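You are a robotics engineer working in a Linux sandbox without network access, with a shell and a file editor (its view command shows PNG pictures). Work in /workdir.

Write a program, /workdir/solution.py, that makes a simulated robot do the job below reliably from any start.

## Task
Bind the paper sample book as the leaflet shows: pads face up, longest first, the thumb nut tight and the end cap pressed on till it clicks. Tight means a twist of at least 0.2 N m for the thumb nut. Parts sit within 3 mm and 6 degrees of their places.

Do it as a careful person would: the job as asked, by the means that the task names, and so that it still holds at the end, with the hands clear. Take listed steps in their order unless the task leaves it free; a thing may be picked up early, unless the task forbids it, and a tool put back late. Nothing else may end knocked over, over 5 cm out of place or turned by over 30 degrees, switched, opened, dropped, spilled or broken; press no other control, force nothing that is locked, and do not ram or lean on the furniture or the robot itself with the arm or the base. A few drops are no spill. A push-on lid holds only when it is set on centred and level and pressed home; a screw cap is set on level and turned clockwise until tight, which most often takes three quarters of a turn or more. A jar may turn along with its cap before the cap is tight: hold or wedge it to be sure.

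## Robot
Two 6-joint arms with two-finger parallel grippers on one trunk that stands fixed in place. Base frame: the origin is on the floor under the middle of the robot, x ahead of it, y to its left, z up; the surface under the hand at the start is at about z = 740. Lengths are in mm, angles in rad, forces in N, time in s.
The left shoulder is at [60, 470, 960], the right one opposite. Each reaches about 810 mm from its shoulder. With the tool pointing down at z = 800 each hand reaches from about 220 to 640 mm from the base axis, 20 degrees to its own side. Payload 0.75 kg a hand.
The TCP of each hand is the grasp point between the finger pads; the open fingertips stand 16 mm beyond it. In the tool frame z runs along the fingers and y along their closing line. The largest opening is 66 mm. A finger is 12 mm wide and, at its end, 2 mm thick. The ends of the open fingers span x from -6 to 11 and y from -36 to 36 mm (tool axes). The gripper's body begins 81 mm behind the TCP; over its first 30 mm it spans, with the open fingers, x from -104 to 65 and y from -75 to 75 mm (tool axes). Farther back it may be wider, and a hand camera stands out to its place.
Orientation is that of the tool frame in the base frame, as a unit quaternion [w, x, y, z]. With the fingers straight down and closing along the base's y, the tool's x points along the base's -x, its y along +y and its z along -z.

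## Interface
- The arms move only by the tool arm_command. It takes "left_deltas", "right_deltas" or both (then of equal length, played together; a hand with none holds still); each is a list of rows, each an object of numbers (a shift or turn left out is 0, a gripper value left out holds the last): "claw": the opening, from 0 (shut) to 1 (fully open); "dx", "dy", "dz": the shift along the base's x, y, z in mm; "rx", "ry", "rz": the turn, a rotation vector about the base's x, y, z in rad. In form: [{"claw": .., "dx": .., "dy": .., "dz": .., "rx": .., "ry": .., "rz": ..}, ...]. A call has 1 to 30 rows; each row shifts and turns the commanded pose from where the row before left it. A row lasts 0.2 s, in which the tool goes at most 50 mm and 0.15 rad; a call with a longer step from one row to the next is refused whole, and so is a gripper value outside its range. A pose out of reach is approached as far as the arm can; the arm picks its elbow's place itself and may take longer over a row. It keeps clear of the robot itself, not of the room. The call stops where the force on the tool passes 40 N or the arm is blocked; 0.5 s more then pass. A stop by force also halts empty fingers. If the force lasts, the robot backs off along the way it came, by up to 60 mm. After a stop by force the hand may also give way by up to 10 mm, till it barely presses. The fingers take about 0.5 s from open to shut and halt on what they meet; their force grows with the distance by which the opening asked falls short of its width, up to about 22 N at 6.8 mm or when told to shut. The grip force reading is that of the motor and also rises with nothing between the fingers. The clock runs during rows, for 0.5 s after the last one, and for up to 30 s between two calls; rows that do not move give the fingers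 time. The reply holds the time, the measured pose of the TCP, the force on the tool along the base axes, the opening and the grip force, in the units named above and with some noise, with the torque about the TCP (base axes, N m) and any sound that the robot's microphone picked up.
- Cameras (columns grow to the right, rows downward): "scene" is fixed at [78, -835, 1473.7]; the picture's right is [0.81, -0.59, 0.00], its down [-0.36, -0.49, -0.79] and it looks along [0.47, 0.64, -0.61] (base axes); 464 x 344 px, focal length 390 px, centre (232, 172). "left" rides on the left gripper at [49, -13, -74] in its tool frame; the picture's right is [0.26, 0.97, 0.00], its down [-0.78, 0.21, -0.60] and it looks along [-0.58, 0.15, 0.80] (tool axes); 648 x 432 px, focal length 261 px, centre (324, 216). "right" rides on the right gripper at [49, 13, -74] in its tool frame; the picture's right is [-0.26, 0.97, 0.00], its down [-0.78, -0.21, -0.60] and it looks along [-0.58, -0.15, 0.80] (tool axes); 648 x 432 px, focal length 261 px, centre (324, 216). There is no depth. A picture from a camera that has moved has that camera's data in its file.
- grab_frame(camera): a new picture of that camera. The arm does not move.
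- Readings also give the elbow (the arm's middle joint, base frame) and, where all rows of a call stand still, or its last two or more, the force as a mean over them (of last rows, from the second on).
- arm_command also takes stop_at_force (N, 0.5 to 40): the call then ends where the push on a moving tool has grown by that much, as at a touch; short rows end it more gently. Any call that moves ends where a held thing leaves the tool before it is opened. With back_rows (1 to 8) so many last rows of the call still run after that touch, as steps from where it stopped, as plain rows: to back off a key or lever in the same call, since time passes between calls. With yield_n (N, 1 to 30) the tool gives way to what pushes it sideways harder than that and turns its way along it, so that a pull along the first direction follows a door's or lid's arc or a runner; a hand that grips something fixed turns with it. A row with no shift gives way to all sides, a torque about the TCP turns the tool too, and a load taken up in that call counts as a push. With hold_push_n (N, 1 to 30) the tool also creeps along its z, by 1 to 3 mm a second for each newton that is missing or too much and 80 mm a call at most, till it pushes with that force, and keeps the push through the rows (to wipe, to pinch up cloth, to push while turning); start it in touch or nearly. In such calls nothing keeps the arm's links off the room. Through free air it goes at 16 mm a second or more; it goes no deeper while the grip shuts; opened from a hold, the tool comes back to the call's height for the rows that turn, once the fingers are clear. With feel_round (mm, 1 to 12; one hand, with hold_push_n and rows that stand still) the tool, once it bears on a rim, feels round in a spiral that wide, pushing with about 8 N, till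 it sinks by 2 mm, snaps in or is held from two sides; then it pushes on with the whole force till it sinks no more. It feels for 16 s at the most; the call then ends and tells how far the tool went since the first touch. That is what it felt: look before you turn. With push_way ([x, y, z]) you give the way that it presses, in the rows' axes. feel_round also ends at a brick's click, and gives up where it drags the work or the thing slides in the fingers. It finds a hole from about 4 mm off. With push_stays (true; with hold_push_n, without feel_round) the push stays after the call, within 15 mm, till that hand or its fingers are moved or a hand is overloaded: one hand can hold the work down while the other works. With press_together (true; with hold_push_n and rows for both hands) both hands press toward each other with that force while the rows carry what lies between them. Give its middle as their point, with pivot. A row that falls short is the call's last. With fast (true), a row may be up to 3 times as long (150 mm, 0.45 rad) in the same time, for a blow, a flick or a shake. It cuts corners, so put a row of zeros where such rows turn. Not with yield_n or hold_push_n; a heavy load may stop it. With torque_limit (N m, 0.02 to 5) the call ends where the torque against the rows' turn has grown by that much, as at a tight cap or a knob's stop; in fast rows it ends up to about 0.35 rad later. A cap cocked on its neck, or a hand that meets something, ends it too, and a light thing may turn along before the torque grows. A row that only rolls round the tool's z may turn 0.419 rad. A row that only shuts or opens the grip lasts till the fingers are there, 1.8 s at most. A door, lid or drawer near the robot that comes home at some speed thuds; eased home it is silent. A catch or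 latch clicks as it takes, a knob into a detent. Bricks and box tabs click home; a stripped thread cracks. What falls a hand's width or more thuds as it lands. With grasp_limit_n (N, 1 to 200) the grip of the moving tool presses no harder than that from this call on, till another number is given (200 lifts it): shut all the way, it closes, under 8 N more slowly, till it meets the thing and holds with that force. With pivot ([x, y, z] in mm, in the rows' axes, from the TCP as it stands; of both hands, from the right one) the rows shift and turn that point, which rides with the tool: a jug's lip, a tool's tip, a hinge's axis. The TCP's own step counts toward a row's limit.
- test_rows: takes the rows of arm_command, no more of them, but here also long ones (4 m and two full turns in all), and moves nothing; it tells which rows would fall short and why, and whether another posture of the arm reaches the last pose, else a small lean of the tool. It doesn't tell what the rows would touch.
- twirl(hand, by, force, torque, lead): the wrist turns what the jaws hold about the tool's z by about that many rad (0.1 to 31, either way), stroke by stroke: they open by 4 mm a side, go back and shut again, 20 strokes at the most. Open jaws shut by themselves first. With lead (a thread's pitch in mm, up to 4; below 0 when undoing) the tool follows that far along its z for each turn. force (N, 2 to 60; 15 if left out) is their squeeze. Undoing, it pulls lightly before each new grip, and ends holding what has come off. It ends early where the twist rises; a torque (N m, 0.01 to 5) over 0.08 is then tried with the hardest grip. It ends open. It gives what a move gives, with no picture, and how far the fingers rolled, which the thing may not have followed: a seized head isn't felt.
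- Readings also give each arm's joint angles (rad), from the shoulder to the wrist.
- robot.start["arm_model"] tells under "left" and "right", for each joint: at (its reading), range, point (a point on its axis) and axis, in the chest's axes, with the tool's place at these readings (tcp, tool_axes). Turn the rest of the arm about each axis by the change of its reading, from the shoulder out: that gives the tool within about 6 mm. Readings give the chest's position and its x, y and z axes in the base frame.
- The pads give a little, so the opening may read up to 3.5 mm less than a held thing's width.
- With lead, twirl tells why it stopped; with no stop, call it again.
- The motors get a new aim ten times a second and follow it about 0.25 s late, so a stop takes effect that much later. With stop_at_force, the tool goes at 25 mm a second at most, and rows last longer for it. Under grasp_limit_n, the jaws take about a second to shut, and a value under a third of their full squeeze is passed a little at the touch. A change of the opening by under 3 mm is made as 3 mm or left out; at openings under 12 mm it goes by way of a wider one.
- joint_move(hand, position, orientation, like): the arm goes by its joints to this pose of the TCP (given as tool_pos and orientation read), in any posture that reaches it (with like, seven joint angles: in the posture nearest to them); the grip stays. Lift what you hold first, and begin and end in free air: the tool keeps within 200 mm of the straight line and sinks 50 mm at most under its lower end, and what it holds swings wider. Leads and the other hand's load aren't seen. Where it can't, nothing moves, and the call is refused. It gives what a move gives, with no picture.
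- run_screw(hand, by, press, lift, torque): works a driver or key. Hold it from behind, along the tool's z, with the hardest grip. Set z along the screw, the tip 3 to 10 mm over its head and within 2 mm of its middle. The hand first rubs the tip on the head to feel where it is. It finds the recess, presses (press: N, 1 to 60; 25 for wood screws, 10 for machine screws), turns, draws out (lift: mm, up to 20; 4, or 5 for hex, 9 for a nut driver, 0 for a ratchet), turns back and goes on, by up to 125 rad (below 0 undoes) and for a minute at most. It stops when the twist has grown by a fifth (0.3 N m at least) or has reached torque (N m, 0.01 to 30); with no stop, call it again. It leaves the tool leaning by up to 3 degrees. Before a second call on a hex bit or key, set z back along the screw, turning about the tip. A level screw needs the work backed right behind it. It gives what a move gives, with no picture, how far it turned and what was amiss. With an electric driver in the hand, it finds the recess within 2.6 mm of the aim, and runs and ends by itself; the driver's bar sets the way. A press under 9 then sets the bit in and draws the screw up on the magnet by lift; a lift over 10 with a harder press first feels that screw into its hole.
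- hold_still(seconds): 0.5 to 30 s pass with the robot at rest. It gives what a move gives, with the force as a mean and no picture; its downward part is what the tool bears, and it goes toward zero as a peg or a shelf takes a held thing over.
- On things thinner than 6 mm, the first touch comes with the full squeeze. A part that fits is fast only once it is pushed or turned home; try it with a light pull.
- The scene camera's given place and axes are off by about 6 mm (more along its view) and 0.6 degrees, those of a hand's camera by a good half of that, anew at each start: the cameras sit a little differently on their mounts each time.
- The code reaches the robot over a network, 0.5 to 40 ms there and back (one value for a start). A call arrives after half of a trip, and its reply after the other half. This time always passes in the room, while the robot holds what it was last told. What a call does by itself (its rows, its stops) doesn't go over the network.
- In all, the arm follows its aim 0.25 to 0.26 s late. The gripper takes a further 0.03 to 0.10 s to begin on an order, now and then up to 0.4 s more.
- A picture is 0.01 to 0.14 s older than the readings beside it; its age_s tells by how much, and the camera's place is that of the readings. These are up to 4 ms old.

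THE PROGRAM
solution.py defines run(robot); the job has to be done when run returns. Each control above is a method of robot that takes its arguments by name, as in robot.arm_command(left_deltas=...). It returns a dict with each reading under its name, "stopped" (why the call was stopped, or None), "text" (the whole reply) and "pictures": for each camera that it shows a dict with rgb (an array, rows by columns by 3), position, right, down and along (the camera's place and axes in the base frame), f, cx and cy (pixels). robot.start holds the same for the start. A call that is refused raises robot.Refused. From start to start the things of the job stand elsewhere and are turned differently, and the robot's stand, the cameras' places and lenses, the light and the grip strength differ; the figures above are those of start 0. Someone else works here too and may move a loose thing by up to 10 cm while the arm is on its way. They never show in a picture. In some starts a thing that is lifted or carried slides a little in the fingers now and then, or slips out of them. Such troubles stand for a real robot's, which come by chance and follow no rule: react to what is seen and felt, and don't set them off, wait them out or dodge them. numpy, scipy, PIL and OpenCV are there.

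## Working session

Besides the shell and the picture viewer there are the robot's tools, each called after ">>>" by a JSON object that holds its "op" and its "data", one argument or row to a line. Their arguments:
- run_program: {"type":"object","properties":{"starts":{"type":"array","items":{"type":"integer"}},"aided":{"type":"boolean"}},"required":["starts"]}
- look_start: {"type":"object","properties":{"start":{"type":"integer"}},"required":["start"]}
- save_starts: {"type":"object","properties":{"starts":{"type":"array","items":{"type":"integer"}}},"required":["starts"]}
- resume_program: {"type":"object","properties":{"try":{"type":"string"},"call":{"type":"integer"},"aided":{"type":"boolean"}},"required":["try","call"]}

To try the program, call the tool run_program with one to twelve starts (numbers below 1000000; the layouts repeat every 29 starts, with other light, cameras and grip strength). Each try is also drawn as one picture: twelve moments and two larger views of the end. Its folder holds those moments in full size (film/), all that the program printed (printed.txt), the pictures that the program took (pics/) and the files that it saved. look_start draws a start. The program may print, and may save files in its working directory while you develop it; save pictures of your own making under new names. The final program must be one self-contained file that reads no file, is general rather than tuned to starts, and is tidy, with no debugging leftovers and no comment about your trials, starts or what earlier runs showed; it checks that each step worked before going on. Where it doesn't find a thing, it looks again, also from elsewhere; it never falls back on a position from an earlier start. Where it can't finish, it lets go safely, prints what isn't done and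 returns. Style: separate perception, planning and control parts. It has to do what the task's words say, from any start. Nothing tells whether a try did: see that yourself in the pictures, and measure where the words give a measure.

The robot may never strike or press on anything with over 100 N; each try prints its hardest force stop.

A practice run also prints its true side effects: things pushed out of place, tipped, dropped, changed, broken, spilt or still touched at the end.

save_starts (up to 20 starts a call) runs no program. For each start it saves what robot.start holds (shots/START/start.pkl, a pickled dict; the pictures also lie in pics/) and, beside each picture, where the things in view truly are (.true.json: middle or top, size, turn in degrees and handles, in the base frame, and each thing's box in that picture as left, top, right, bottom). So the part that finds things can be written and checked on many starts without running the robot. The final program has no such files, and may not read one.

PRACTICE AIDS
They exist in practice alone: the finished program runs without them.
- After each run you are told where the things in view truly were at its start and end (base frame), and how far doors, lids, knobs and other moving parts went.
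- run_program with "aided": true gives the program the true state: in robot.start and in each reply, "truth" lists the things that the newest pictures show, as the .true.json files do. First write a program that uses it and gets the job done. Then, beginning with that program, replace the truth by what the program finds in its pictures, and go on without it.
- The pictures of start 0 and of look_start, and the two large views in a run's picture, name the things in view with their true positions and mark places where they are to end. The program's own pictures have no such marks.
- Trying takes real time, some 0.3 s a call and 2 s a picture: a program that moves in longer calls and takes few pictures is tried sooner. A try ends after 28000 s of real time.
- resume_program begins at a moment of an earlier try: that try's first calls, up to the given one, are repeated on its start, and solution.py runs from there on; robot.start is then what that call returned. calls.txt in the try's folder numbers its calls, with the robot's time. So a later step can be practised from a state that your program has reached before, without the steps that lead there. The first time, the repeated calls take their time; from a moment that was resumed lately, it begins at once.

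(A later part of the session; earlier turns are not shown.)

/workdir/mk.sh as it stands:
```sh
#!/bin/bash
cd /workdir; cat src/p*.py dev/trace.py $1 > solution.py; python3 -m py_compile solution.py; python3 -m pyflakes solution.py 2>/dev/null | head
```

```bash
cd /workdir && ./mk.sh && python3 dev/truths.py | head -70; cat dev/lib.py dev/show.py dev/t8.py dev/t3.py dev/t5.py; ls runs
```

```text
==  0 [338.9, 102.5, 1004.1] [291.8, -201.1, 1123.6] [  78.  -835.  1473.7] 390.1 260.9 260.9
  sample190 445,-105,797 80 slr; white168 470,132,755 -74 slr; pink157 675,-292,755 -92 slr; yellow146 506,-299,755 -86 slr; blue135 553,151,755 -79 slr; green124 387,113,755 -74 slr; orange113 590,-295,755 -92 slr; purple102 582,341,755 -96 slr; cream91 457,-491,755 -93 slr; red80 751,317,755 -95 slr; cover70 666,329,754 -95 slr; clamp56 548,-567,743 -32 slr; thumb26 603,-182,747 75 slr; end15 425,-283,748 -155 slr
==  1 [345.4, 77.1, 1003.6] [355.3, -220.8, 1061.9] [   71.9 -1068.5  1793.3] 472.6 260.9 260.9
  sample190 456,-201,797 174 slr; white168 521,17,755 -79 slr; pink157 662,-407,755 -94 slr; yellow146 492,-407,755 -88 slr; blue135 605,28,755 -84 slr; green124 437,5,755 -79 slr; orange113 577,-407,755 -94 slr; purple102 388,202,755 -74 slr; cream91 458,-584,755 -111 slr; red80 553,243,755 -73 slr; cover70 470,223,754 -73 slr; clamp56 386,-427,743 -142 slr; thumb26 645,172,747 82 slr; end15 624,-121,748 103 slr
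==  2 [287.4, 37.2, 1066.6] [349.3, -229.8, 1034.7] [ 250.9  690.8 1610.7] 375.4 260.9 260.9
  sample190 467,-72,797 4 slr; white168 518,105,755 -105 slr; pink157 670,-286,755 -82 slr; yellow146 504,-321,755 -76 slr; blue135 599,78,755 -110 slr; green124 437,132,755 -105 slr; orange113 587,-303,755 -82 slr; purple102 421,320,755 -58 slr; cream91 415,-487,755 -98 slr; red80 569,405,755 -57 slr; cover70 495,362,754 -57 slr; clamp56 662,-504,743 -97 slr; thumb26 585,-204,747 29 slr; end15 598,-156,748 -93 slr
==  3 [269.0, 108.4, 1082.1] [322.0, -147.7, 1005.2] [ 261.5  732.2 1602.5] 338.8 260.9 260.9
  sample190 565,-16,797 -178 slr; white168 471,169,755 -69 slr; pink157 657,-236,755 -107 slr; yellow146 492,-199,755 -101 slr; blue135 552,195,755 -74 slr; green124 390,142,755 -69 slr; orange113 574,-217,755 -107 slr; purple102 420,453,755 -117 slr; cream91 553,-411,755 -85 slr; red80 569,371,755 -116 slr; cover70 494,412,754 -116 slr; clamp56 334,-486,743 75 slr; thumb26 328,5,747 41 slr; end15 576,49,748 -115 slr
==  4 [290.0, -5.6, 1002.9] [305.8, -373.3, 1136.7] [ 172.  -963.3 1412.6] 367.4 260.9 260.9
  sample190 434,-246,797 173 slr; white168 473,44,755 -116 slr; pink157 671,-423,755 -93 slr; yellow146 501,-426,755 -87 slr; blue135 548,3,755 -121 slr; green124 399,85,755 -116 slr; orange113 586,-425,755 -93 slr; purple102 391,224,755 -89 slr; cream91 449,-597,755 -105 slr; red80 561,220,755 -88 slr; cover70 476,222,754 -88 slr; clamp56 323,-481,743 -46 slr; thumb26 623,-147,747 -17 slr
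==  5 [340.7, 96.5, 1004.5] [267.2, -114.0, 1085.0] [ 111.1 -651.6 1672.3] 442.3 260.9 260.9
  sample190 420,-56,797 18 slr; white168 572,114,755 -91 slr; pink157 660,-265,755 -102 slr; yellow146 492,-241,755 -96 slr; blue135 657,108,755 -96 slr; green124 488,120,755 -91 slr; orange113 576,-253,755 -102 slr; purple102 486,259,755 -88 slr; cream91 602,-459,755 -97 slr; red80 656,259,755 -87 slr; cover70 571,259,754 -87 slr; clamp56 768,-468,755 30 slr; thumb26 393,55,747 -43 slr; end15 661,-66,748 -118 slr
==  6 [260.4, 128.3, 1077.8] [315.4, -160.6, 1074.5] [ 295.4  605.7 1663.3] 372.1 260.9 260.9
  sample190 562,43,797 1 slr; white168 595,197,755 -85 slr; pink157 609,-182,755 -80 slr; yellow146 444,-223,755 -74 slr; blue135 680,201,755 -90 slr; green124 510,193,755 -85 slr; orange113 526,-203,755 -80 slr; purple102 483,398,755 -102 slr; cream91 515,-444,755 -73 slr; red80 647,356,755 -101 slr; cover70 565,377,754 -101 slr; clamp56 634,-442,750 -163 T30 slr; thumb26 456,-44,747 -64 slr; end15 395,8,748 -32 slr
==  7 [288.5, 29.5, 1047.0] [389.0, -357.6, 1098.9] [ -402.3 -1073.9  2172.6] 472.6 260.9 260.9
  sample190 483,-128,797 -92 slr; white168 544,98,755 -73 slr; pink157 583,-330,755 -99 slr; yellow146 413,-317,755 -93 slr; blue135 627,118,755 -78 slr; green124 462,78,755 -73 slr; orange113 498,-323,755 -99 slr; purple102 367,282,755 -98 slr; cream91 452,-482,755 -94 slr; red80 534,251,755 -97 slr; cover70 451,267,754 -97 slr; clamp56 553,-638,743 160 slr; thumb26 595,-183,747 69 slr
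==  8 [286.8, 44.6, 1042.7] [290.5, -203.5, 1113.4] [ 178.  -915.6 1425. ] 406.0 260.9 260.9
  sample190 385,-135,797 135 slr; white168 555,50,755 -85 slr; pink157 674,-346,755 -95 slr; yellow146 504,-342,755 -89 slr; blue135 640,53,755 -90 slr; green124 470,47,755 -85 slr; orange113 589,-344,755 -95 slr; purple102 447,210,755 -93 slr; cream91 561,-525,755 -111 slr; red80 617,196,755 -92 slr; cover70 532,203,754 -92 slr; clamp56 349,-327,743 -31 slr; thumb26 626,-119,747 -23 slr; end15 631,-196,748 -51 slr
==  9 [271.0, 104.6, 1073.6] [315.9, -159.9, 1043.4] [ 183.2 -829.3 1421.4] 361.2 260.9 260.9
  sample190 439,-43,797 162 slr; white168 590,162,755 -87 slr; pink157 552,-212,755 -68 slr; yellow146 398,-286,755 -62 slr; blue135 675,162,755 -92 slr; green124 505,161,755 -87 slr; orange113 475,-249,755 -68 slr; purple102 447,341,755 -74 slr; cream91 421,-447,755 -98 slr; red80 612,382,755 -73 slr; cover70 530,362,754 -73 slr; clamp56 667,-145,743 69 slr; thumb26 600,-44,747 24 slr; end15 595,23,748 -102 slr
==  10 [351.3, 40.8, 1003.4] [356.8, -278.7, 1051.4] [ -114.5 -1183.1  1567.8] 472.6 260.9 260.9
  sample190 350,-144,797 -96 slr; white168 476,30,755 -96 slr; pink157 604,-354,755 -99 slr; yellow146 435,-338,755 -93 slr; blue135 560,17,755 -101 slr; green124 392,44,755 -96 slr; orange113 519,-346,755 -99 slr; purple102 526,204,755 -93 slr; cream91 490,-540,755 -112 slr; red80 695,191,755 -92 slr; cover70 610,198,754 -92 slr; clamp56 572,-175,743 -113 slr; thumb26 628,-86,747 166 slr
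==  11 [336.0, 112.3, 1004.9] [356.7, -218.4, 1052.0] [-119.9  594.  1920.3] 472.6 260.9 260.9
  sample190 415,-20,797 168 slr; white168 547,178,755 -93 slr; pink157 646,-266,755 -102 slr; yellow146 478,-241,755 -96 slr; blue135 631,169,755 -98 slr; green124 462,188,755 -93 slr; orange113 562,-254,755 -102 slr; purple102 447,340,755 -79 slr; cream91 546,-412,755 -89 slr; red80 615,367,755 -78 slr; cover70 531,353,754 -78 slr; clamp56 328,-237,743 -148 slr; thumb26 611,-89,747 -153 slr; end15 631,-36,748 134 slr
==  12 [286.9, 45.3, 1065.8] [321.3, -267.9, 1097.3] [  31.7 -855.7 1428.1] 472.6 260.9 260.9
  sample190 393,-106,797 147 slr; white168 460,87,755 -77 slr; pink157 619,-344,755 -111 slr; yellow146 457,-294,755 -105 slr; blue135 544,102,755 -82 slr; green124 377,73,755 -77 slr; orange113 538,-319,755 -111 slr; purple102 500,268,755 -62 slr; cream91 598,-549,755 -76 slr; red80 654,342,755 -61 slr; cover70 577,305,754 -61 slr; clamp56 779,-485,753 -9 T13 slr; thumb26 675,-130,747 -30 slr; end15 350,-446,748 140 slr
==  13 [347.2, 66.8, 1003.7] [352.1, -227.0, 1085.5] [ 187.8 -983.  1437.7] 361.8 260.9 260.9
  sample190 513,-78,797 -9 slr; white168 482,90,755 -91 slr; pink157 599,-334,755 -89 slr; yellow146 430,-348,755 -83 slr; blue135 567,85,755 -96 slr; green124 398,96,755 -91 slr; orange113 515,-341,755 -89 slr; purple102 555,264,755 -92 slr; cream91 446,-595,755 -76 slr; red80 724,253,755 -91 slr; cover70 640,258,754 -91 slr; clamp56 609,-524,755 138 slr; thumb26 692,-185,747 65 slr; end15 524,-469,748 61 slr
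==  14 [337.3, 107.7, 1028.2] [285.7, -209.3, 1130.1] [ 236.9 -888.7 1526.4] 352.4 260.9 260.9
  sample190 526,-144,797 4 slr; white168 547,119,755 -78 slr; pink157 674,-276,755 -92 slr; yellow146 504,-283,755 -86 slr; blue135 631,133,755 -83 slr; green124 463,105,755 -78 slr; orange113 589,-280,755 -92 slr; purple102 537,280,755 -84 slr; cream91 525,-557,755 -58 slr; red80 707,293,755 -83 slr; cover70 622,286,754 -83 slr; clamp56 304,-330,743 28 slr; thumb26 555,-40,747 8 slr; end15 362,-110,748 -139 slr
==  15 [354.0, 12.4, 1003.0] [395.9, -341.7, 1075.0] [ 221.4 -909.  1425.8] 365.4 260.9 260.9
  sample190 373,-104,797 15 slr; white168 518,82,755 -109 slr; pink157 633,-339,755 -93 slr; yellow146 463,-341,755 -87 slr; blue135 597,50,755 -114 slr; green124 440,115,755 -109 slr; orange113 548,-340,755 -93 slr; purple102 527,322,755 -112 slr; cream91 498,-521,755 -101 slr; red80 681,252,755 -111 slr; cover70 604,287,754 -111 slr; clamp56 346,-499,743 -13 slr; thumb26 676,-220,747 -158 slr; end15 402,-193,748 -79 slr
==  16 [349.4, 60.0, 1026.7] [369.4, -370.1, 1086.1] [  26.6 -914.6 1476.9] 429.4 260.9 260.9
  sample190 459,-233,797 -162 slr; white168 508,-61,755 -84 slr; pink157 615,-406,755 -93 slr; yellow146 445,-409,755 -87 slr; blue135 593,-56,755 -89 slr; green124 423,-65,755 -84 slr; orange113 530,-407,755 -93 slr; purple102 485,200,755 -85 slr; cream91 546,-615,755 -71 slr; red80 654,209,755 -84 slr; cover70 569,205,754 -84 slr; clamp56 443,-669,743 23 slr; thumb26 427,68,747 69 slr; end15 364,-436,748 77 slr
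==  17 [354.3, 3.4, 1002.4] [336.5, -248.7, 1111.5] [  131.9 -1048.5  1795.9] 472.6 260.9 260.9
  sample190 572,-164,797 -6 slr; white168 502,45,755 -84 slr; pink157 672,-395,755 -94 slr; yellow146 502,-395,755 -88 slr; blue135 586,50,755 -89 slr; green124 417,40,755 -84 slr; orange113 587,-395,755 -94 slr; purple102 411,212,755 -88 slr; cream91 571,-551,755 -89 slr; red80 581,212,755 -87 slr; cover70 496,212,754 -87 slr; clamp56 329,-308,743 178 slr; thumb26 445,-121,747 174 slr; end15 367,-443,748 -78 slr
==  18 [332.4, 122.8, 1040.4] [323.2, -144.4, 1004.0] [ 172.9  476.8 1710.7] 383.4 260.9 260.9
  sample190 497,-19,797 -84 slr; white168 574,196,755 -92 slr; pink157 670,-244,755 -87 slr; yellow146 501,-264,755 -81 slr; blue135 659,189,755 -97 slr; green124 490,203,755 -92 slr; orange113 585,-254,755 -87 slr; purple102 478,401,755 -86 slr; cream91 455,-437,755 -95 slr; red80 648,406,755 -85 slr; cover70 563,403,754 -85 slr; clamp56 658,-400,750 -137 T14 slr; thumb26 295,-62,747 73 slr; end15 579,-71,748 113 slr
==  19 [337.0, 108.3, 1004.0] [374.1, -186.5, 1005.5] [ 205.6 -889.  1425.8] 358.5 260.9 260.9
  sample190 414,-15,797 -101 slr; white168 587,185,755 -87 slr; pink157 568,-269,755 -91 slr; yellow146 398,-276,755 -85 slr; blue135 672,185,755 -92 slr; green124 502,185,755 -87 slr; orange113 483,-273,755 -91 slr; cream91 495,-506,755 -59 slr; red80 699,356,755 -100 slr; cover70 616,374,754 -100 slr; clamp56 561,-101,743 -87 slr; thumb26 528,66,747 -52 slr
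==  20 [285.1, 56.9, 1061.6] [359.5, -214.3, 1065.6] [ 174.1  416.2 1663.8] 403.1 260.9 260.9
  sample190 464,-125,797 -22 slr; white168 471,83,755 -92 slr; pink157 652,-304,755 -98 slr; yellow146 483,-292,755 -92 slr; blue135 555,76,755 -97 slr; green124 386,91,755 -92 slr; orange113 568,-298,755 -98 slr; purple102 475,257,755 -81 slr; cream91 471,-497,755 -111 slr; red80 644,278,755 -80 slr; cover70 559,268,754 -80 slr; clamp56 544,-471,750 89 T14 slr; thumb26 604,-84,747 -20 slr; end15 341,-318,748 -82 slr
==  21 [345.3, 76.1, 1035.2] [311.1, -169.2, 1108.6] [ 289.6 -772.1 1485.8] 338.2 260.9 260.9
  sample190 515,-53,797 -93 slr; white168 565,158,755 -90 slr; pink157 575,-284,755 -93 slr; yellow146 405,-287,755 -87 slr; blue135 650,153,755 -95 slr; green124 480,162,755 -90 slr; orange113 490,-285,755 -93 slr; purple102 466,345,755 -101 slr; cream91 427,-431,755 -99 slr; red80 631,306,755 -100 slr; cover70 548,326,754 -100 slr; clamp56 703,-319,743 7 slr; thumb26 605,-46,747 95 slr; end15 443,-142,748 -159 slr
==  22 [289.9, 18.2, 1071.4] [360.6, -390.0, 1134.0] [  242.3 -1013.4  1512.2] 383.4 260.9 260.9
  sample190 395,-235,797 165 slr; white168 501,23,755 -102 slr; pink157 654,-405,755 -95 slr; yellow146 484,-403,755 -89 slr; blue135 582,0,755 -107 slr; green124 419,45,755 -102 slr; orange113 569,-404,755 -95 slr; purple102 462,237,755 -78 slr; cream91 611,-555,755 -93 slr; red80 629,266,755 -77 slr; cover70 546,251,754 -77 slr; clamp56 656,-642,743 154 slr; thumb26 654,-149,747 -70 slr; end15 396,-319,748 -36 slr
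==  23 [286.9, 43.1, 1073.4] [340.9, -242.7, 1079.4] [-4.0000e-01 -1.1343e+03  1.6600e+03] 472.6 260.9 260.9
  sample190 426,-155,797 48 slr; white168 534,75,755 -98 slr; pink157 663,-376,755 -97 slr; yellow146 494,-367,755 -91 slr; blue135 617,59,755 -103 slr; green124 450,92,755 -98 slr; orange113 578,-372,755 -97 slr; purple102 505,243,755 -90 slr; cream91 407,-542,755 -84 slr; red80 675,237,755 -89 slr; cover70 590,240,754 -89 slr; clamp56 599,-246,743 144 slr; thumb26 699,-257,747 20 slr
==  24 [324.5, 141.7, 1005.3] [298.0, -191.7, 1118.5] [  99.9 -844.  1443. ] 392.8 260.9 260.9
  sample190 622,-47,797 73 slr; white168 587,173,755 -80 slr; pink157 602,-279,755 -104 slr; yellow146 434,-249,755 -98 slr; blue135 671,184,755 -85 slr; green124 502,162,755 -80 slr; orange113 518,-264,755 -104 slr; purple102 455,366,755 -63 slr; cream91 406,-461,755 -92 slr; red80 609,439,755 -62 slr; cover70 532,403,754 -62 slr; clamp56 674,-486,743 -18 slr; thumb26 506,-84,747 -6 slr; end15 383,-49,748 -12 slr
==  25 [354.0, 15.3, 1002.3] [293.9, -338.7, 1107.6] [-302.3 -909.6 1855.9] 472.6 260.9 260.9
  sample190 417,-205,797 115 slr; white168 471,2,755 -85 slr; pink157 592,-434,755 -100 slr; yellow146 424,-415,755 -94 slr; blue135 556,5,755 -90 slr; green124 386,0,755 -85 slr; orange113 508,-425,755 -100 slr; purple102 451,250,755 -90 slr; cream91 493,-562,755 -94 slr; red80 620,245,755 -89 slr; cover70 536,248,754 -89 slr; clamp56 625,-679,743 -52 slr; thumb26 647,-207,747 117 slr
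==  26 [336.6, 109.7, 1003.6] [291.0, -201.5, 1110.9] [  33.1 -771.9 1425.1] 426.7 260.9 260.9
  sample190 454,-70,797 -89 slr; white168 553,147,755 -75 slr; pink157 645,-273,755 -79 slr; yellow146 481,-318,755 -73 slr; blue135 636,165,755 -80 slr; green124 470,129,755 -75 slr; orange113 563,-296,755 -79 slr; purple102 517,317,755 -82 slr; cream91 484,-458,755 -91 slr; red80 686,335,755 -81 slr; cover70 601,326,754 -81 slr; clamp56 367,-392,743 -40 slr; thumb26 546,-145,747 -155 slr; end15 558,-97,748 -137 slr
==  27 [288.0, 32.6, 1055.9] [333.9, -252.4, 1074.0] [ 276.4 -794.  1667.2] 307.5 260.9 260.9
  sample190 552,-150,797 75 slr; white168 577,76,755 -63 slr; pink157 610,-368,755 -96 slr; yellow146 440,-362,755 -90 slr; blue135 655,110,755 -68 slr; green124 499,42,755 -63 slr; orange113 525,-365,755 -96 slr; purple102 516,243,755 -69 slr; cream91 401,-571,755 -92 slr; red80 676,300,755 -68 slr; cover70 596,272,754 -68 slr; clamp56 551,-586,753 -159 T28 slr; thumb26 408,-119,747 39 slr; end15 441,-247,748 -26 slr
==  28 [289.9, 12.1, 1046.2] [467.4, -373.6, 1031.4] [  92.   445.8 1626.1] 345.2 260.9 260.9
  sample190 439,-171,797 170 slr; white168 502,59,755 -108 slr; pink157 676,-358,755 -101 slr; yellow146 508,-338,755 -95 slr; blue135 582,28,755 -113 slr; green124 423,89,755 -108 slr; orange113 592,-348,755 -101 slr; purple102 385,295,755 -107 slr; cream91 393,-507,755 -104 slr; red80 546,239,755 -106 slr; cover70 465,267,754 -106 slr; clamp56 321,-334,743 91 slr; thumb26 581,-128,747 -96 slr; end15 416,-88,748 98 slr
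import glob,pickle,json,sys,time
for _f in sorted(glob.glob('/workdir/src/p*.py')): exec(compile(open(_f).read(),_f,'exec'))
np.set_printoptions(precision=2,suppress=True,linewidth=170)
def qT(r,h):
    q=r[h+'_orientation'];return pose(Rotation.from_quat([q[1],q[2],q[3],q[0]]).as_matrix(),r[h+'_tool_pos'])
def camT(p): return from_axes([p['right'],p['down'],p['along']],p['position'])
def start(s): return pickle.load(open(f'/workdir/shots/{s}/start.pkl','rb'))
def true_poses(things):
    out={}
    for t in things:
        for th in THINGS:
            if t['name'].split()[0]==th.name.split()[0] or (th is STAND and 'stand' in t['name']):
                T=level(*t['centre'],np.radians(t['yaw']))@shift(-th.body.middle[0]);T[2,3]=t['foot_top_z'][0]-th.body.low[2];out[th]=T
    return out
def truth_at(s):
    return true_poses([t for c in('scene','left','right') for t in json.load(open(f'/workdir/shots/{s}/pics/000_{c}.true.json'))['things']])
def draw(pic,sights,scale=2,mask=True):
    im=np.clip(pic.image*170,0,255).astype(np.uint8)
    if mask: im[pic.clear==0,2]=np.maximum(im[pic.clear==0,2],80)
    im=cv2.resize(im,None,fx=scale,fy=scale,interpolation=cv2.INTER_CUBIC)[:,:,::-1].copy()
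    for f in sights:
        if f is None: continue
        for u,m in zip(pic.project(carry(f.pose,f.edges.points)),f.matched):
            cv2.circle(im,tuple(np.round((u+.5)*scale-.5).astype(int).tolist()),1,(0,255,0) if m else (0,0,255),-1)
    return im
def sheet(ims,cols,out='/workdir/v/m.png'):
    ims=list(ims)
    while len(ims)%cols: ims.append(ims[0]*0)
    cv2.imwrite(out,np.vstack([np.hstack(ims[i:i+cols]) for i in range(0,len(ims),cols)]))
import pickle,sys,numpy as np
L=pickle.load(open(f'/workdir/runs/{sys.argv[1]}/log.pkl','rb'));a,b=int(sys.argv[2]),int(sys.argv[3])
for i,e in enumerate(L):
    n,kw,r=e[:3]
    if not a<=i<=b: continue
    if n=='grab_frame': print(i,'pic',kw['camera']);continue
    if n=='start' or not isinstance(r,dict): print(i,n,kw if n!='start' else '',r if n!='start' else '');continue
    h=kw.get('hand') or('left' if 'left_deltas' in kw else 'right')
    rows=kw.get(h+'_deltas');d=''
    if rows: d=f"{len(rows)}r "+' '.join(f"{sum(x.get(k,0) for x in rows):.1f}" for k in('dx','dy','dz'))+(f" claw {rows[-1]['claw']:.2f}" if 'claw' in rows[-1] else '')
    ex=[l for l in r['text'].split('\n') if not l.startswith(('left','right','chest','time','stops so','truth'))]
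    print(i,n[:5],h[0],d,{k:v for k,v in kw.items() if k not in(h+'_deltas','hand','position','orientation','like')} or '',r['time_s'],r[h+'_tool_pos'],np.round(np.delete(r[h+'_joint angles'],2),2).tolist(),r[h+'_force'],r[h+'_grip_width'],ex or '')
from lib import *
class Floor:
    def __init__(s,pts): s.pts=pts
    def room(s,outline,points):
        from scipy.spatial import cKDTree
        return np.minimum(cKDTree(np.vstack([points,s.pts])[:,:2]).query(outline[...,:2])[0],outline[...,0]-200)
class FE:
    def __init__(s,w,rails): s.w=w;s.floor=Floor(rails)
    def places(s,without=None): return [(t,T) for t,T in s.w.poses.items() if t is not without]
def setup(s):
    st=start(s);tr=truth_at(s);w=World({h:Chain(st['arm_model'][h],st['chest position']) for h in('left','right')});w.poses=dict(tr)
    mid=lambda k:carry(tr[SLABS[k]],SLABS[k].body.middle)
    rails=[]
    for a,b in((4,3),(6,8),(2,1)):
        if SLABS[a] in tr:
            u=unit(mid(b)-mid(a));rails+=[mid(a)+u*t+np.cross(UP,u)*y for t in np.arange(-40,211,6) for y in(-24,24)]
    u=np.cross(UP,tr[SLABS[7]][:3,0]);rails+=[mid(7)+u*t+np.cross(UP,u)*y for t in np.arange(-40,211,6) for y in(-24,24)]
    rails=np.array(rails);rails[:,2]=752
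    return w,Planner(w,FE(w,rails)),rails
if __name__=='__main__':
  for s in range(29):
    w,P,rails=setup(s);S=w.poses[STAND];t0=time.time()
    d={h:length((S[:3,3]-w.nominal[h].base[:3,3])[:2]) for h in w.nominal};h=min(d,key=d.get);out=f"{s:2d} {h[0]} {d[h]:.0f} {int(P.can_bind(h,S))} yaw{np.degrees(heading(S)):.0f}"
    if not P.can_bind(h,S): S[:2,3]-=unit((S[:3,3]-w.nominal[h].base[:3,3])[:2])*(d[h]-575)
    for part in PARTS:
        if part not in w.poses: continue
        r=P.route(part,['left','right'])
        if r is None: out+=f" {part.name[:3]}:NONE"
        elif r.spot is None: out+=f" {part.name[:3]}:{r.hand[0]}"
        else:
            tw=np.degrees(length(difference(r.grasp.tool,r.grasp.held)[3:]));out+=f" {part.name[:3]}:{r.hand[0].upper()}{'' if tw<1 else int(tw)}"+(f"({r.cost:.0f})" if r.cost>22 else '')
        del w.poses[part]
    print(out,f'{time.time()-t0:.1f}s')
from lib import *
import collections
ims=[];stat=collections.defaultdict(list);t0=time.time();N=0
for s in range(29):
    st=start(s);tr=truth_at(s)
    for h in('left','right'):
        sh=st['pictures'][h];pic=Picture(sh,camT(sh))
        f=pic.fit_fingers(qT(st,h),st[h+'_grip_width']);pic.mask_fingers(f.pose,st[h+'_grip_width']);S=[];N+=1;bad=False
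        for th in THINGS:
            g=pic.search(th);S.append(g)
            vis=pic.shows(carry(tr[th],th.face())).mean() if th in tr else -1
            if g:
                if th in tr:
                    d=length(carry(g.pose,th.body.middle)[:2]-carry(tr[th],th.body.middle)[:2]);a=abs(wrap(heading(g.pose)-heading(tr[th])))
                    if th is PLATE: a=min(a,np.pi-a)
                    ok=d<70 and(th.body.round or a<.3)
                    if not ok: print('FALSE',s,h,th.name,int(d),round(a,2),np.array([g.share,g.score,g.marks]),g.pose[:3,3]);bad=True
                    stat[th.name].append('T' if ok else 'F')
                    if ok: stat[th.name+'_s'].append([g.score,g.marks])
                else: print('extra',s,h,th.name,g.pose[:3,3],np.array([g.share,g.score,g.marks]))
            elif vis>.95: stat[th.name].append('m');print('miss',s,h,th.name,int(length(tr[th][:3,3]-pic.eye)))
        if bad: ims.append(draw(pic,S,1))
for th in THINGS: print(th.name,collections.Counter(stat[th.name]),np.percentile(stat[th.name+'_s'],[10,50],axis=0).T.ravel() if stat[th.name+'_s'] else '')
print((time.time()-t0)/N)
if ims: sheet(ims[:6],2)
from lib import *
import os
def pics(run):
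    L=pickle.load(open(f'/workdir/runs/{run}/log.pkl','rb'));prev=L[0][2];W={};M={}
    for h in('left','right'):
        sh=prev['pictures'][h];p=Picture(sh,camT(sh));W[h]=p.white;M[h]=inverse(p.camera)@p.fit_fingers(qT(prev,h),66.).pose
    for i,(n,kw,r,c) in enumerate(L):
        if n=='grab_frame' and kw['camera']!='scene':
            h=kw['camera'];sh=r['pictures'][h];p=Picture(sh,camT(sh),W[h]);p.mask_fingers(p.camera@M[h],prev[h+'_grip_width']);yield i,h,p
        elif n!='grab_frame': prev=r
def stand(v):
    back,front,thick,w,h1,h2,x2,r,y1=v
    return Thing('stand',[Solid(BLACK,back,front,-thick,0.,w),Solid(STEEL,-r,r,0,h1),Solid(STEEL,x2-r,x2+r,0,h2)])
if __name__=='__main__':
    S=[]
    for run in('006_start0','006_start5','004_start0'):
        if not os.path.exists(f'/workdir/runs/{run}/log.pkl'): continue
        for i,h,p in pics(run):
            g=p.search(STAND)
            if g and g.share>.6 and length(g.pose[:3,3]-p.eye)<340: S.append([p,g.pose])
    print(len(S))
    v=np.array([-25,165,14,70,100,73,28,3.,0]);free=[0,1,2,4,5,7]
    for it in range(6):
        A=np.zeros((len(free),)*2);b=np.zeros(len(free));res={}
        for k,(p,T) in enumerate(S):
            th=stand(v);g=p.fit(th,T,[1.5]*3+[.02]*3);T=S[k][1]=g.pose;e=g.edges
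            n,pl,f=p.trace(e,[s.colour for s in th.solids],T,3);X=carry(T,e.points);m=pl-(p.project(X)*n).sum(1);J=p.sensitivity(X,n,T);w=f/(1+(m/.5)**2)
            sl=J[:,:3]@T[:3,:3];P=e.points;b0=e.solids==0;D=np.zeros((len(m),9))
            D[:,0]=sl[:,0]*(b0&(P[:,0]<v[0]+.01));D[:,1]=sl[:,0]*(b0&(P[:,0]>v[1]-.01));D[:,2]=-sl[:,2]*(b0&(P[:,2]<-1))
            D[:,4]=sl[:,2]*((e.solids==1)&(P[:,2]>v[4]-.01));D[:,5]=sl[:,2]*((e.solids==2)&(P[:,2]>v[5]-.01));D[:,7]=(sl*e.outward).sum(1)*~b0;D[:,6]=sl[:,0]*(e.solids==2)
            D=D[:,free];Q=np.linalg.solve(J.T@(J*w[:,None])+np.eye(6)*1e-4,J.T@(D*w[:,None]));D=D-J@Q;A+=D.T@(D*w[:,None]);b+=D.T@(w*m)
            px=length(sl)
            for name,mk in(('top',b0&(e.kinds==0)&(P[:,2]>-1)),('bottom',b0&(P[:,2]<-1)),('crease',e.kinds==1),('flank1',(e.solids==1)&(P[:,2]<v[4]-.01)),('flank2',(e.solids==2)&(P[:,2]<v[5]-.01)),('tip1',(e.solids==1)&(P[:,2]>v[4]-.01)),('tip2',(e.solids==2)&(P[:,2]>v[5]-.01))):
                res.setdefault(name,[]).extend(np.where(f,m,np.nan)[mk])
        v[free]+=np.linalg.solve(A,b);print(v)
    print(np.sqrt(np.diag(np.linalg.inv(A)))*.5)
    for k,r in res.items(): r=np.array(r);print(k,len(r),np.isnan(r).mean().round(2),np.nanpercentile(r,[16,50,84]))
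    S.sort(key=lambda s:length(s[1][:3,3]-s[0].eye));ims=[]
    for p,T in S[:8]:
        g=p.fit(stand(v),T,[1.]*3+[.01]*3);u=p.project(carry(T,np.array([20,0,50.])))
        ims.append(cv2.getRectSubPix(draw(p,[g],3),(480,480),tuple(map(float,u*3))))
    sheet(ims,4)
002_start1
004_start0
005_start0
006_start0
006_start5
007_start0
007_start5
007_start7
007_start9
008_start0
008_start11
008_start12
008_start5
008_start7
008_start9
009_start5
010_start0
011_start0
```

>>> {"op": "run_program", "data": {
  "starts": [17],
  "aided": true
}}

```text
start 17: the program ran to its end; ended at 181 s after 169 calls; force stops 0; side effects: sw pink is still touched; picture: runs/012_start17/film.png
truly, at the start (base frame, mm): sample book stand middle [572.0, -164.0, 797.0], turned -6.0 degrees; white sample pad middle [502.0, 45.0, 755.0], turned -84.0 degrees; pink sample pad middle [672.0, -395.0, 755.0], turned -94.0 degrees; yellow sample pad middle [502.0, -395.0, 755.0], turned -88.0 degrees; blue sample pad middle [586.0, 50.0, 755.0], turned -89.0 degrees; green sample pad middle [417.0, 40.0, 755.0], turned -84.0 degrees; orange sample pad middle [587.0, -395.0, 755.0], turned -94.0 degrees; purple sample pad middle [411.0, 212.0, 755.0], turned -88.0 degrees; cream sample pad middle [571.0, -551.0, 755.0], turned -89.0 degrees; red sample pad middle [581.0, 212.0, 755.0], turned -87.0 degrees; cover board middle [496.0, 212.0, 754.0], turned -87.0 degrees; clamp plate middle [329.0, -308.0, 743.0], turned 178.0 degrees; thumb nut middle [445.0, -121.0, 747.0], turned 174.0 degrees; end cap middle [367.0, -443.0, 748.0], turned -78.0 degrees; slat rest middle [502.0, 45.0, 746.0], turned -87.0 degrees; slat rest middle [496.0, 212.0, 746.0], turned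 -90.0 degrees
truly, at the end (base frame, mm): sample book stand middle [572.0, -164.0, 797.0], turned -6.0 degrees; white sample pad middle [571.0, -163.0, 757.0], turned -4.0 degrees; pink sample pad middle [334.0, -500.0, 973.0], turned 1.0 degrees; yellow sample pad middle [502.0, -395.0, 755.0], turned -88.0 degrees; blue sample pad middle [586.0, 50.0, 755.0], turned -89.0 degrees; green sample pad middle [417.0, 40.0, 755.0], turned -84.0 degrees; orange sample pad middle [587.0, -395.0, 755.0], turned -94.0 degrees; purple sample pad middle [411.0, 212.0, 755.0], turned -88.0 degrees; cream sample pad middle [571.0, -551.0, 755.0], turned -89.0 degrees; red sample pad middle [581.0, 212.0, 755.0], turned -87.0 degrees; cover board middle [496.0, 212.0, 754.0], turned -87.0 degrees; clamp plate middle [329.0, -308.0, 743.0], turned 178.0 degrees; thumb nut middle [445.0, -121.0, 747.0], turned 174.0 degrees; end cap middle [367.0, -443.0, 748.0], turned -78.0 degrees; slat rest middle [587.0, -395.0, 746.0], turned -90.0 degrees; green quoin middle [555.0, 690.0, 750.0], turned -95.0 degrees
Not done: set aside
cpu 21
```

```bash
cd /workdir && cat runs/012_start17/notes.txt | grep -v "observe" | cut -c1-190 | head -150
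```

```text
   0.0 #0   > sweep [stand white pink yellow blue]
  26.9 #26  > bind white
  26.9 #26   > sweep [white] 0.00
  52.8 #52   > sweep [white] 60.00
  56.2 #55   > pick white route[left c12.0 x62 lean23 turn180 w48 (308.0,-26.0,740.0 y-90.0 s0.0)]
  56.2 #55    > inspect L white (508.1,53.2,767.1 y-83.2 s22.9)
  58.5 #57    < inspect pic
  60.0 #58    < move L (506.1,59.6,780.0 y-83.2 s22.9) [-2.57  1.75 -6.88  0.49  0.56  0.18] [-17.70 13.80 4.50]
  61.1 #59    < move L (506.4,56.9,773.5 y-83.2 s22.9) [ 1.16  0.34 -0.78  0.06 -0.08 -0.07] [-18.70 15.00 3.90]
  62.4 #60    < move L (506.8,54.2,767.1 y-83.2 s22.9) [-0.04  0.68  0.51  0.06 -0.17 -0.12] [-17.00 14.50 5.40]
  63.8 #61    < set_opening L 0.00 46.80
  65.3 #62    < move L (507.3,53.1,802.3 y-83.5 s23.0) [ -2.1    1.39 -10.93   0.79   0.88  -0.04] [-0.70 0.60 -8.10]
  65.3 #63    grip True [-1.31 -0.06  0.29  0.46 -0.14 -0.3 ] tip [73.25  0.1   1.6 ]
  65.3 #63   < pick route[left c10.0 x62 lean23 turn180 w48 (308.0,-26.0,740.0 y-90.0 s0.0)]
  65.3 #63   > put_down L (308.0,-26.0,740.0 y-90.0 s0.0)
  67.4 #66    grip True [ 0.1  -0.02 -0.08 -0.08  0.17 -0.04] tip [73.15  0.18  1.9 ]
  69.0 #67    < move L (308.2,-90.8,765.2 y-89.8 s23.0) [ 0.15 -0.07 -0.21 -0.16 -0.15 -0.21] [1.00 -3.20 4.40]
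  70.3 #68    < move L (308.2,-90.8,755.5 y-89.8 s23.0) [-0.35  0.37 -0.81  0.15  0.17 -0.01] [-6.30 14.80 4.50]
  73.5 #70    < move L (307.5,-73.4,796.5 y-90.0 s22.9) [-1.76  1.27 -4.54  0.33  0.04 -0.16] [9.30 -20.50 -7.80]
  73.5 #70   > pick white route[right c2.3 x14 lean-11 turn-0 w48 ]
  76.2 #71    > inspect R white (307.7,-39.4,756.9 y90.0 s11.3)
  79.0 #73    < inspect pic
  80.4 #74    < move R (308.2,-38.0,771.1 y89.7 s11.5) [ 0.17 -0.18 -2.52 -0.42  0.25  0.13] [1.20 3.90 4.80]
  81.5 #75    < move R (308.2,-39.4,764.2 y89.7 s11.5) [-0.23 -1.68 -3.5  -0.14 -0.26 -0.38] [4.00 9.20 -5.10]
  82.6 #76    < move R (308.2,-40.8,757.4 y89.7 s11.5) [-1.01  2.03  1.59  0.62  0.06  0.07] [-2.30 -3.30 4.70]
  84.0 #77    < set_opening R 0.00 47.00
  85.5 #78    < move R (307.4,-37.9,793.4 y89.8 s10.6) [-1.77 -2.64 -5.87 -0.69  0.41  0.01] [0.10 -0.70 -8.70]
  85.5 #79    grip True [ 0.6  -0.06  1.41  1.28  0.11  0.37] tip [10.67  0.04  1.29]
  85.5 #79   < pick route[right c0.2 x14 lean-11 turn-0 w48 ]
  85.5 #79   > thread R white
  85.5 #79    > aim R
  88.9 #82     grip True [-0.37  0.18  0.   -1.14 -0.07 -0.09] tip [11.04 -0.15  1.27]
  88.9 #82    < aim True
  90.3 #83     < move R (521.3,-153.6,882.6 y175.0 s10.5) [-1.73 -0.62 -1.56 -0.22  0.33  0.08] [-17.60 -13.00 -2.00]
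  91.6 #84     < move R (521.2,-153.9,874.6 y175.0 s10.5) [-0.47 -0.51 -1.7   0.04  0.07  0.21] [2.30 2.50 4.40]
  92.7 #85     < move R (521.2,-153.9,874.6 y175.0 s10.5) [ 0.32  0.29 -0.48  0.1   0.06 -0.17] [-16.90 -14.60 -2.00]
  92.7 #85    < line_up [  0.27   0.39 103.05   0.09   0.08  -0.17]
  94.0 #86     < move R (521.1,-154.2,866.6 y175.0 s10.5) [ 1.18  1.02  5.24  0.24 -0.36 -0.02] [8.50 5.70 13.20]
  94.0 #87     grip True [-0.16 -0.02  0.2  -0.31  0.61 -0.05] tip [11.19 -0.13  1.19]
  94.0 #87    < sink 95.50 False [  1.13   0.86 100.66  -0.02   0.24  -0.08]
  95.2 #88    < move R (522.4,-153.3,886.6 y174.9 s10.8) [-1.35 -0.4  -6.59 -0.31  0.6  -0.08] [0.10 -0.60 -8.80]
  95.2 #88    > aim R
  96.2 #90     grip True [ 0.22  0.08  0.3   0.56  1.03 -0.04] tip [10.95 -0.19  1.09]
  96.2 #90    < aim True
  97.7 #91     < move R (520.9,-156.1,882.4 y174.9 s11.8) [ 0.54 -0.21  0.74  0.02 -0.12  0.21] [-16.30 -13.00 -1.80]
  99.0 #92     < move R (520.8,-156.3,874.4 y174.9 s11.8) [ 0.19  1.64  0.2  -0.03 -0.16 -0.04] [3.10 2.50 5.70]
 100.1 #93     < move R (520.8,-156.3,874.4 y174.9 s11.8) [-0.97  2.51 -0.6   0.27  0.17 -0.04] [13.70 11.90 -1.00]
 101.2 #94     < move R (520.8,-156.3,874.4 y174.9 s11.8) [-1.89 -1.3  -4.71 -0.22  0.4  -0.02] [17.20 14.10 -1.20]
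 102.3 #95     < move R (520.8,-156.3,874.4 y174.9 s11.8) [ 0.38  0.12 -0.35 -0.01  0.05  0.02] [-2.40 -1.80 -7.20]
 102.3 #95    < line_up [  0.35   0.15 103.17  -0.01   0.05   0.02]
 103.6 #96     < move R (520.7,-156.4,866.4 y174.9 s11.8) [-0.44 -0.61  0.54 -0.05  0.    0.03] [2.60 2.00 6.10]
 103.6 #97     grip True [-0.28 -0.11 -0.17 -0.2  -0.02  0.02] tip [11.24 -0.09  1.25]
 103.6 #97    < sink 95.50 True [-0.75 -1.07 95.96 -0.19 -0.03  0.01]
 105.0 #98    < move R (520.8,-156.7,848.1 y174.9 s11.7) [-1.03 -1.15 -0.15 -0.29  0.4  -0.15] [-2.90 -1.90 3.10]
 106.5 #99     < move R (520.7,-156.9,839.1 y174.9 s11.7) [-0.9  -0.92 -0.92 -0.15  0.32 -0.4 ] [1.50 0.70 5.60]
 106.5 #100    grip True [ 0.1   0.1   0.45  1.21  0.01 -0.  ] tip [11.14 -0.17  0.81]
 106.5 #100   < sink 68.00 True [-0.71 -0.86 67.45  1.07  0.28 -0.36]
 108.7 #101   < move R (519.8,-157.8,778.6 y175.1 s11.9) [-1.39  0.56  1.94  0.38  0.11 -0.22] [3.30 3.80 4.90]
 111.3 #103   < move R (518.5,-158.2,886.4 y175.0 s11.9) [ 1.48  1.49 -2.15 -0.11  0.28 -0.09] [0.30 -0.60 -8.40]
 111.3 #103   > check_seat R white
 111.3 #103    > inspect R stand
 112.4 #105    < inspect pic
 112.4 #105   < check_seat True
 112.4 #105  < thread True
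 112.4 #105 > bind pink
 112.4 #105  > pull pink
 112.4 #105   > inspect R pink (680.0,-396.2,776.6 y-173.2 s22.9)
 114.1 #107   < inspect pic
 117.2 #110   < move R (679.7,-396.3,784.6 y-173.2 s22.9) [-1.37 -0.75  0.58 -0.16  0.31 -0.  ] [-18.90 -3.60 4.80]
 118.5 #111   < move R (679.7,-396.3,774.1 y-173.2 s22.9) [ 1.18 -0.53  2.57 -0.03 -0.42 -0.11] [-17.70 -2.00 7.60]
 120.0 #112   < move R (661.8,-395.1,774.1 y-173.2 s22.9) [ 1.45 -1.8   2.3   0.07 -0.57 -0.42] [21.90 3.70 -3.90]
 121.3 #113   < move R (663.2,-396.9,806.4 y-173.6 s23.5) [-0.93  0.41 -3.11  0.24  0.18  0.23] [-0.10 0.30 -8.90]
 121.3 #113   > inspect R pink
 123.4 #116   < inspect pic
 123.4 #116  > pick pink route[right c15.1 x134 lean11 turn-0 w48 (364.2,-199.9,740.0 y120.0 s0.0)]
 123.4 #116   > inspect R pink (656.0,-464.9,767.5 y85.8 s11.5)
 126.0 #118   < inspect pic
 129.2 #121   < move R (655.2,-467.9,781.3 y85.8 s11.4) [-0.28 -1.78 -1.14  0.06 -0.37 -0.45] [6.00 -0.20 3.90]
 130.3 #122   < move R (655.3,-466.5,774.4 y85.8 s11.4) [-3.24  0.57 -6.99  0.06  0.74  0.02] [-25.90 0.50 2.90]
 131.4 #123   < move R (655.3,-466.5,774.4 y85.8 s11.4) [-0.94  0.51 -3.13 -0.07  0.15 -0.19] [11.70 0.20 -7.50]
 132.5 #124   < move R (655.4,-465.2,767.6 y85.8 s11.4) [ 0.3   0.35 -1.64  0.04 -0.11  0.03] [-27.20 0.10 4.60]
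 133.9 #125   < set_opening R 0.00 46.80
 135.4 #126   < move R (656.9,-464.1,801.2 y86.0 s11.4) [-0.39  0.33 -4.98 -0.23  0.44  0.18] [-2.10 0.50 -8.80]
 135.4 #127   grip True [-0.13 -0.74 -0.06  0.4   0.03  0.55] tip [127.44  -0.04  -0.44]
 135.4 #127  < pick route[right c12.9 x134 lean11 turn-0 w48 (364.2,-199.9,740.0 y120.0 s0.0)]
 135.4 #127  > put_down R (364.2,-199.9,740.0 y120.0 s0.0)
 140.1 #131   grip True [ 0.36  0.54 -0.24 -0.68  0.13 -0.28] tip [127.09   0.04   0.08]
 141.4 #132   < move R (298.1,-85.0,764.8 y-59.9 s11.3) [ 1.11  0.89 -0.69 -0.19 -0.06 -0.16] [-0.50 -1.20 5.00]
 142.7 #133   < move R (298.1,-85.0,755.1 y-59.9 s11.3) [ 1.41  1.29  2.04  0.28 -0.26 -0.39] [2.00 3.20 6.80]
 145.1 #135   < move R (292.2,-76.5,801.4 y-60.6 s11.5) [ 0.39  2.65  2.24  0.4  -0.11  0.08] [-0.30 -2.20 -7.50]
 145.1 #135  > pick pink route[right c1.6 x14 lean-11 turn-0 w48 ]
 145.1 #135   > inspect R pink (358.1,-187.1,759.4 y-60.3 s11.6)
 146.6 #137   < inspect pic
 149.3 #140   < move R (360.2,-190.2,771.1 y-60.4 s11.5) [ 0.73  2.32  1.    0.2  -0.25  0.29] [4.00 0.70 5.80]
 150.7 #141   < move R (359.5,-189.0,764.2 y-60.4 s11.5) [ 0.73  0.6   0.34  0.19 -0.22 -0.02] [-3.10 -2.00 3.80]
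 152.0 #142   < move R (358.9,-187.7,757.4 y-60.4 s11.5) [ 3.37  1.58  2.62  0.25 -0.38  0.02] [-8.20 -8.20 5.20]
 153.4 #143   < set_opening R 0.00 47.00
 154.9 #144   < move R (362.8,-185.7,794.7 y-60.3 s11.5) [ 1.97  1.51  3.66  0.12 -0.07 -0.06] [-1.80 -1.30 -9.80]
 154.9 #145   grip True [ 2.3  -0.32  0.76 -0.56  0.08  1.9 ] tip [11.89 -0.06  3.2 ]
 154.9 #145  < pick route[right c-0.4 x14 lean-11 turn-0 w48 ]
 154.9 #145  > thread R pink
 154.9 #145   > aim R
 158.7 #148    grip True [-0.22  0.02 -0.05  0.13  0.02 -0.02] tip [12.11 -0.07  3.25]
 158.7 #148   < aim True
 160.3 #149    < move R (520.9,-156.8,884.1 y172.5 s11.1) [ 0.2  -1.44 -0.63 -0.    0.45 -0.4 ] [-16.80 -13.20 -2.70]
 161.6 #150    < move R (520.9,-156.9,876.1 y172.5 s11.1) [-1.03  0.41 -0.58 -0.24 -0.1   0.06] [3.80 2.40 5.70]
 162.7 #151    < move R (520.9,-156.9,876.1 y172.5 s11.1) [-0.1   0.19  0.19 -0.21 -0.17  0.15] [-16.70 -12.00 -1.90]
 162.7 #151   < line_up [ -0.06   0.08 103.65  -0.19  -0.19   0.15]
 164.2 #152    < move R (520.8,-157.0,868.1 y172.5 s11.1) [ 1.2  -0.03  4.41  0.46 -0.4  -0.14] [5.50 5.30 9.10]
 164.2 #153    grip True [-0.33  0.22  1.43  1.57  7.36 -0.61] tip [12.1  -0.08  3.41]
 164.2 #153   < sink 95.50 False [  1.35   0.6  101.24   2.1    6.98  -0.71]
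 165.4 #154   < move R (522.4,-156.9,887.4 y172.2 s11.5) [-0.43  0.68 -1.59  0.15  0.45  0.09] [0.50 0.30 -8.10]
 165.4 #154   > aim R
 166.6 #156    grip True [-0.19  0.13  0.2  -0.14  0.65 -0.15] tip [12.26 -0.19  3.34]
 166.6 #156   < aim True
 168.4 #157    < move R (519.1,-156.5,884.0 y173.7 s19.3) [-1.03  1.01 -0.59  0.28  0.56 -0.08] [-15.20 -13.40 -1.70]
 169.7 #158    < move R (519.0,-156.6,876.0 y173.7 s19.3) [ 1.18 -0.63 -0.24 -0.19 -0.27  0.14] [3.20 1.90 4.60]
 170.8 #159    < move R (519.0,-156.6,876.0 y173.7 s19.3) [ 0.29 -1.02 -0.37 -0.23 -0.04 -0.04] [-1.40 -2.70 -7.00]
 171.9 #160    < move R (519.0,-156.6,876.0 y173.7 s19.3) [ 1.33  1.39  0.95  0.22 -0.5   0.08] [14.00 12.00 -3.50]
 173.1 #161    < move R (519.0,-156.6,876.0 y173.7 s19.3) [ 0.16 -1.38 -0.8  -0.06  0.01 -0.11] [8.70 7.80 0.10]
 174.2 #162    < move R (519.0,-156.6,876.0 y173.7 s19.3) [-1.19  0.35 -0.56 -0.1   0.16  0.17] [-13.60 -11.80 -2.30]
 175.3 #163    < move R (519.0,-156.6,876.0 y173.7 s19.3) [ 0.31  0.32 -0.2   0.07 -0.22 -0.07] [-4.50 -2.60 0.60]
 175.3 #163   < line_up [  0.35   0.39 103.27   0.09  -0.22  -0.07]
 176.6 #164    < move R (519.0,-156.6,868.0 y173.7 s19.3) [ 0.3   0.35  5.99  0.12 -0.39 -0.02] [0.30 2.00 9.40]
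 176.6 #165    grip True [-0.05 -0.05  0.06  0.3   0.25 -0.04] tip [12.29 -0.11  3.34]
 176.6 #165   < sink 95.50 False [  1.09  -0.03 101.27   0.44  -0.21  -0.06]
 177.7 #166   < move R (520.0,-156.7,888.7 y173.6 s19.7) [-1.29  1.18 -1.86  0.1   0.39  0.13] [-0.80 -0.50 -8.80]
 177.7 #166   > aim R
 178.9 #168    grip True [-0.02 -0.01 -0.01  0.09  0.17  0.  ] tip [12.3  -0.1   3.39]
 178.9 #168    > aim R
 178.9 #168    < aim False
 178.9 #168   < aim False
 178.9 #168  < thread False
```

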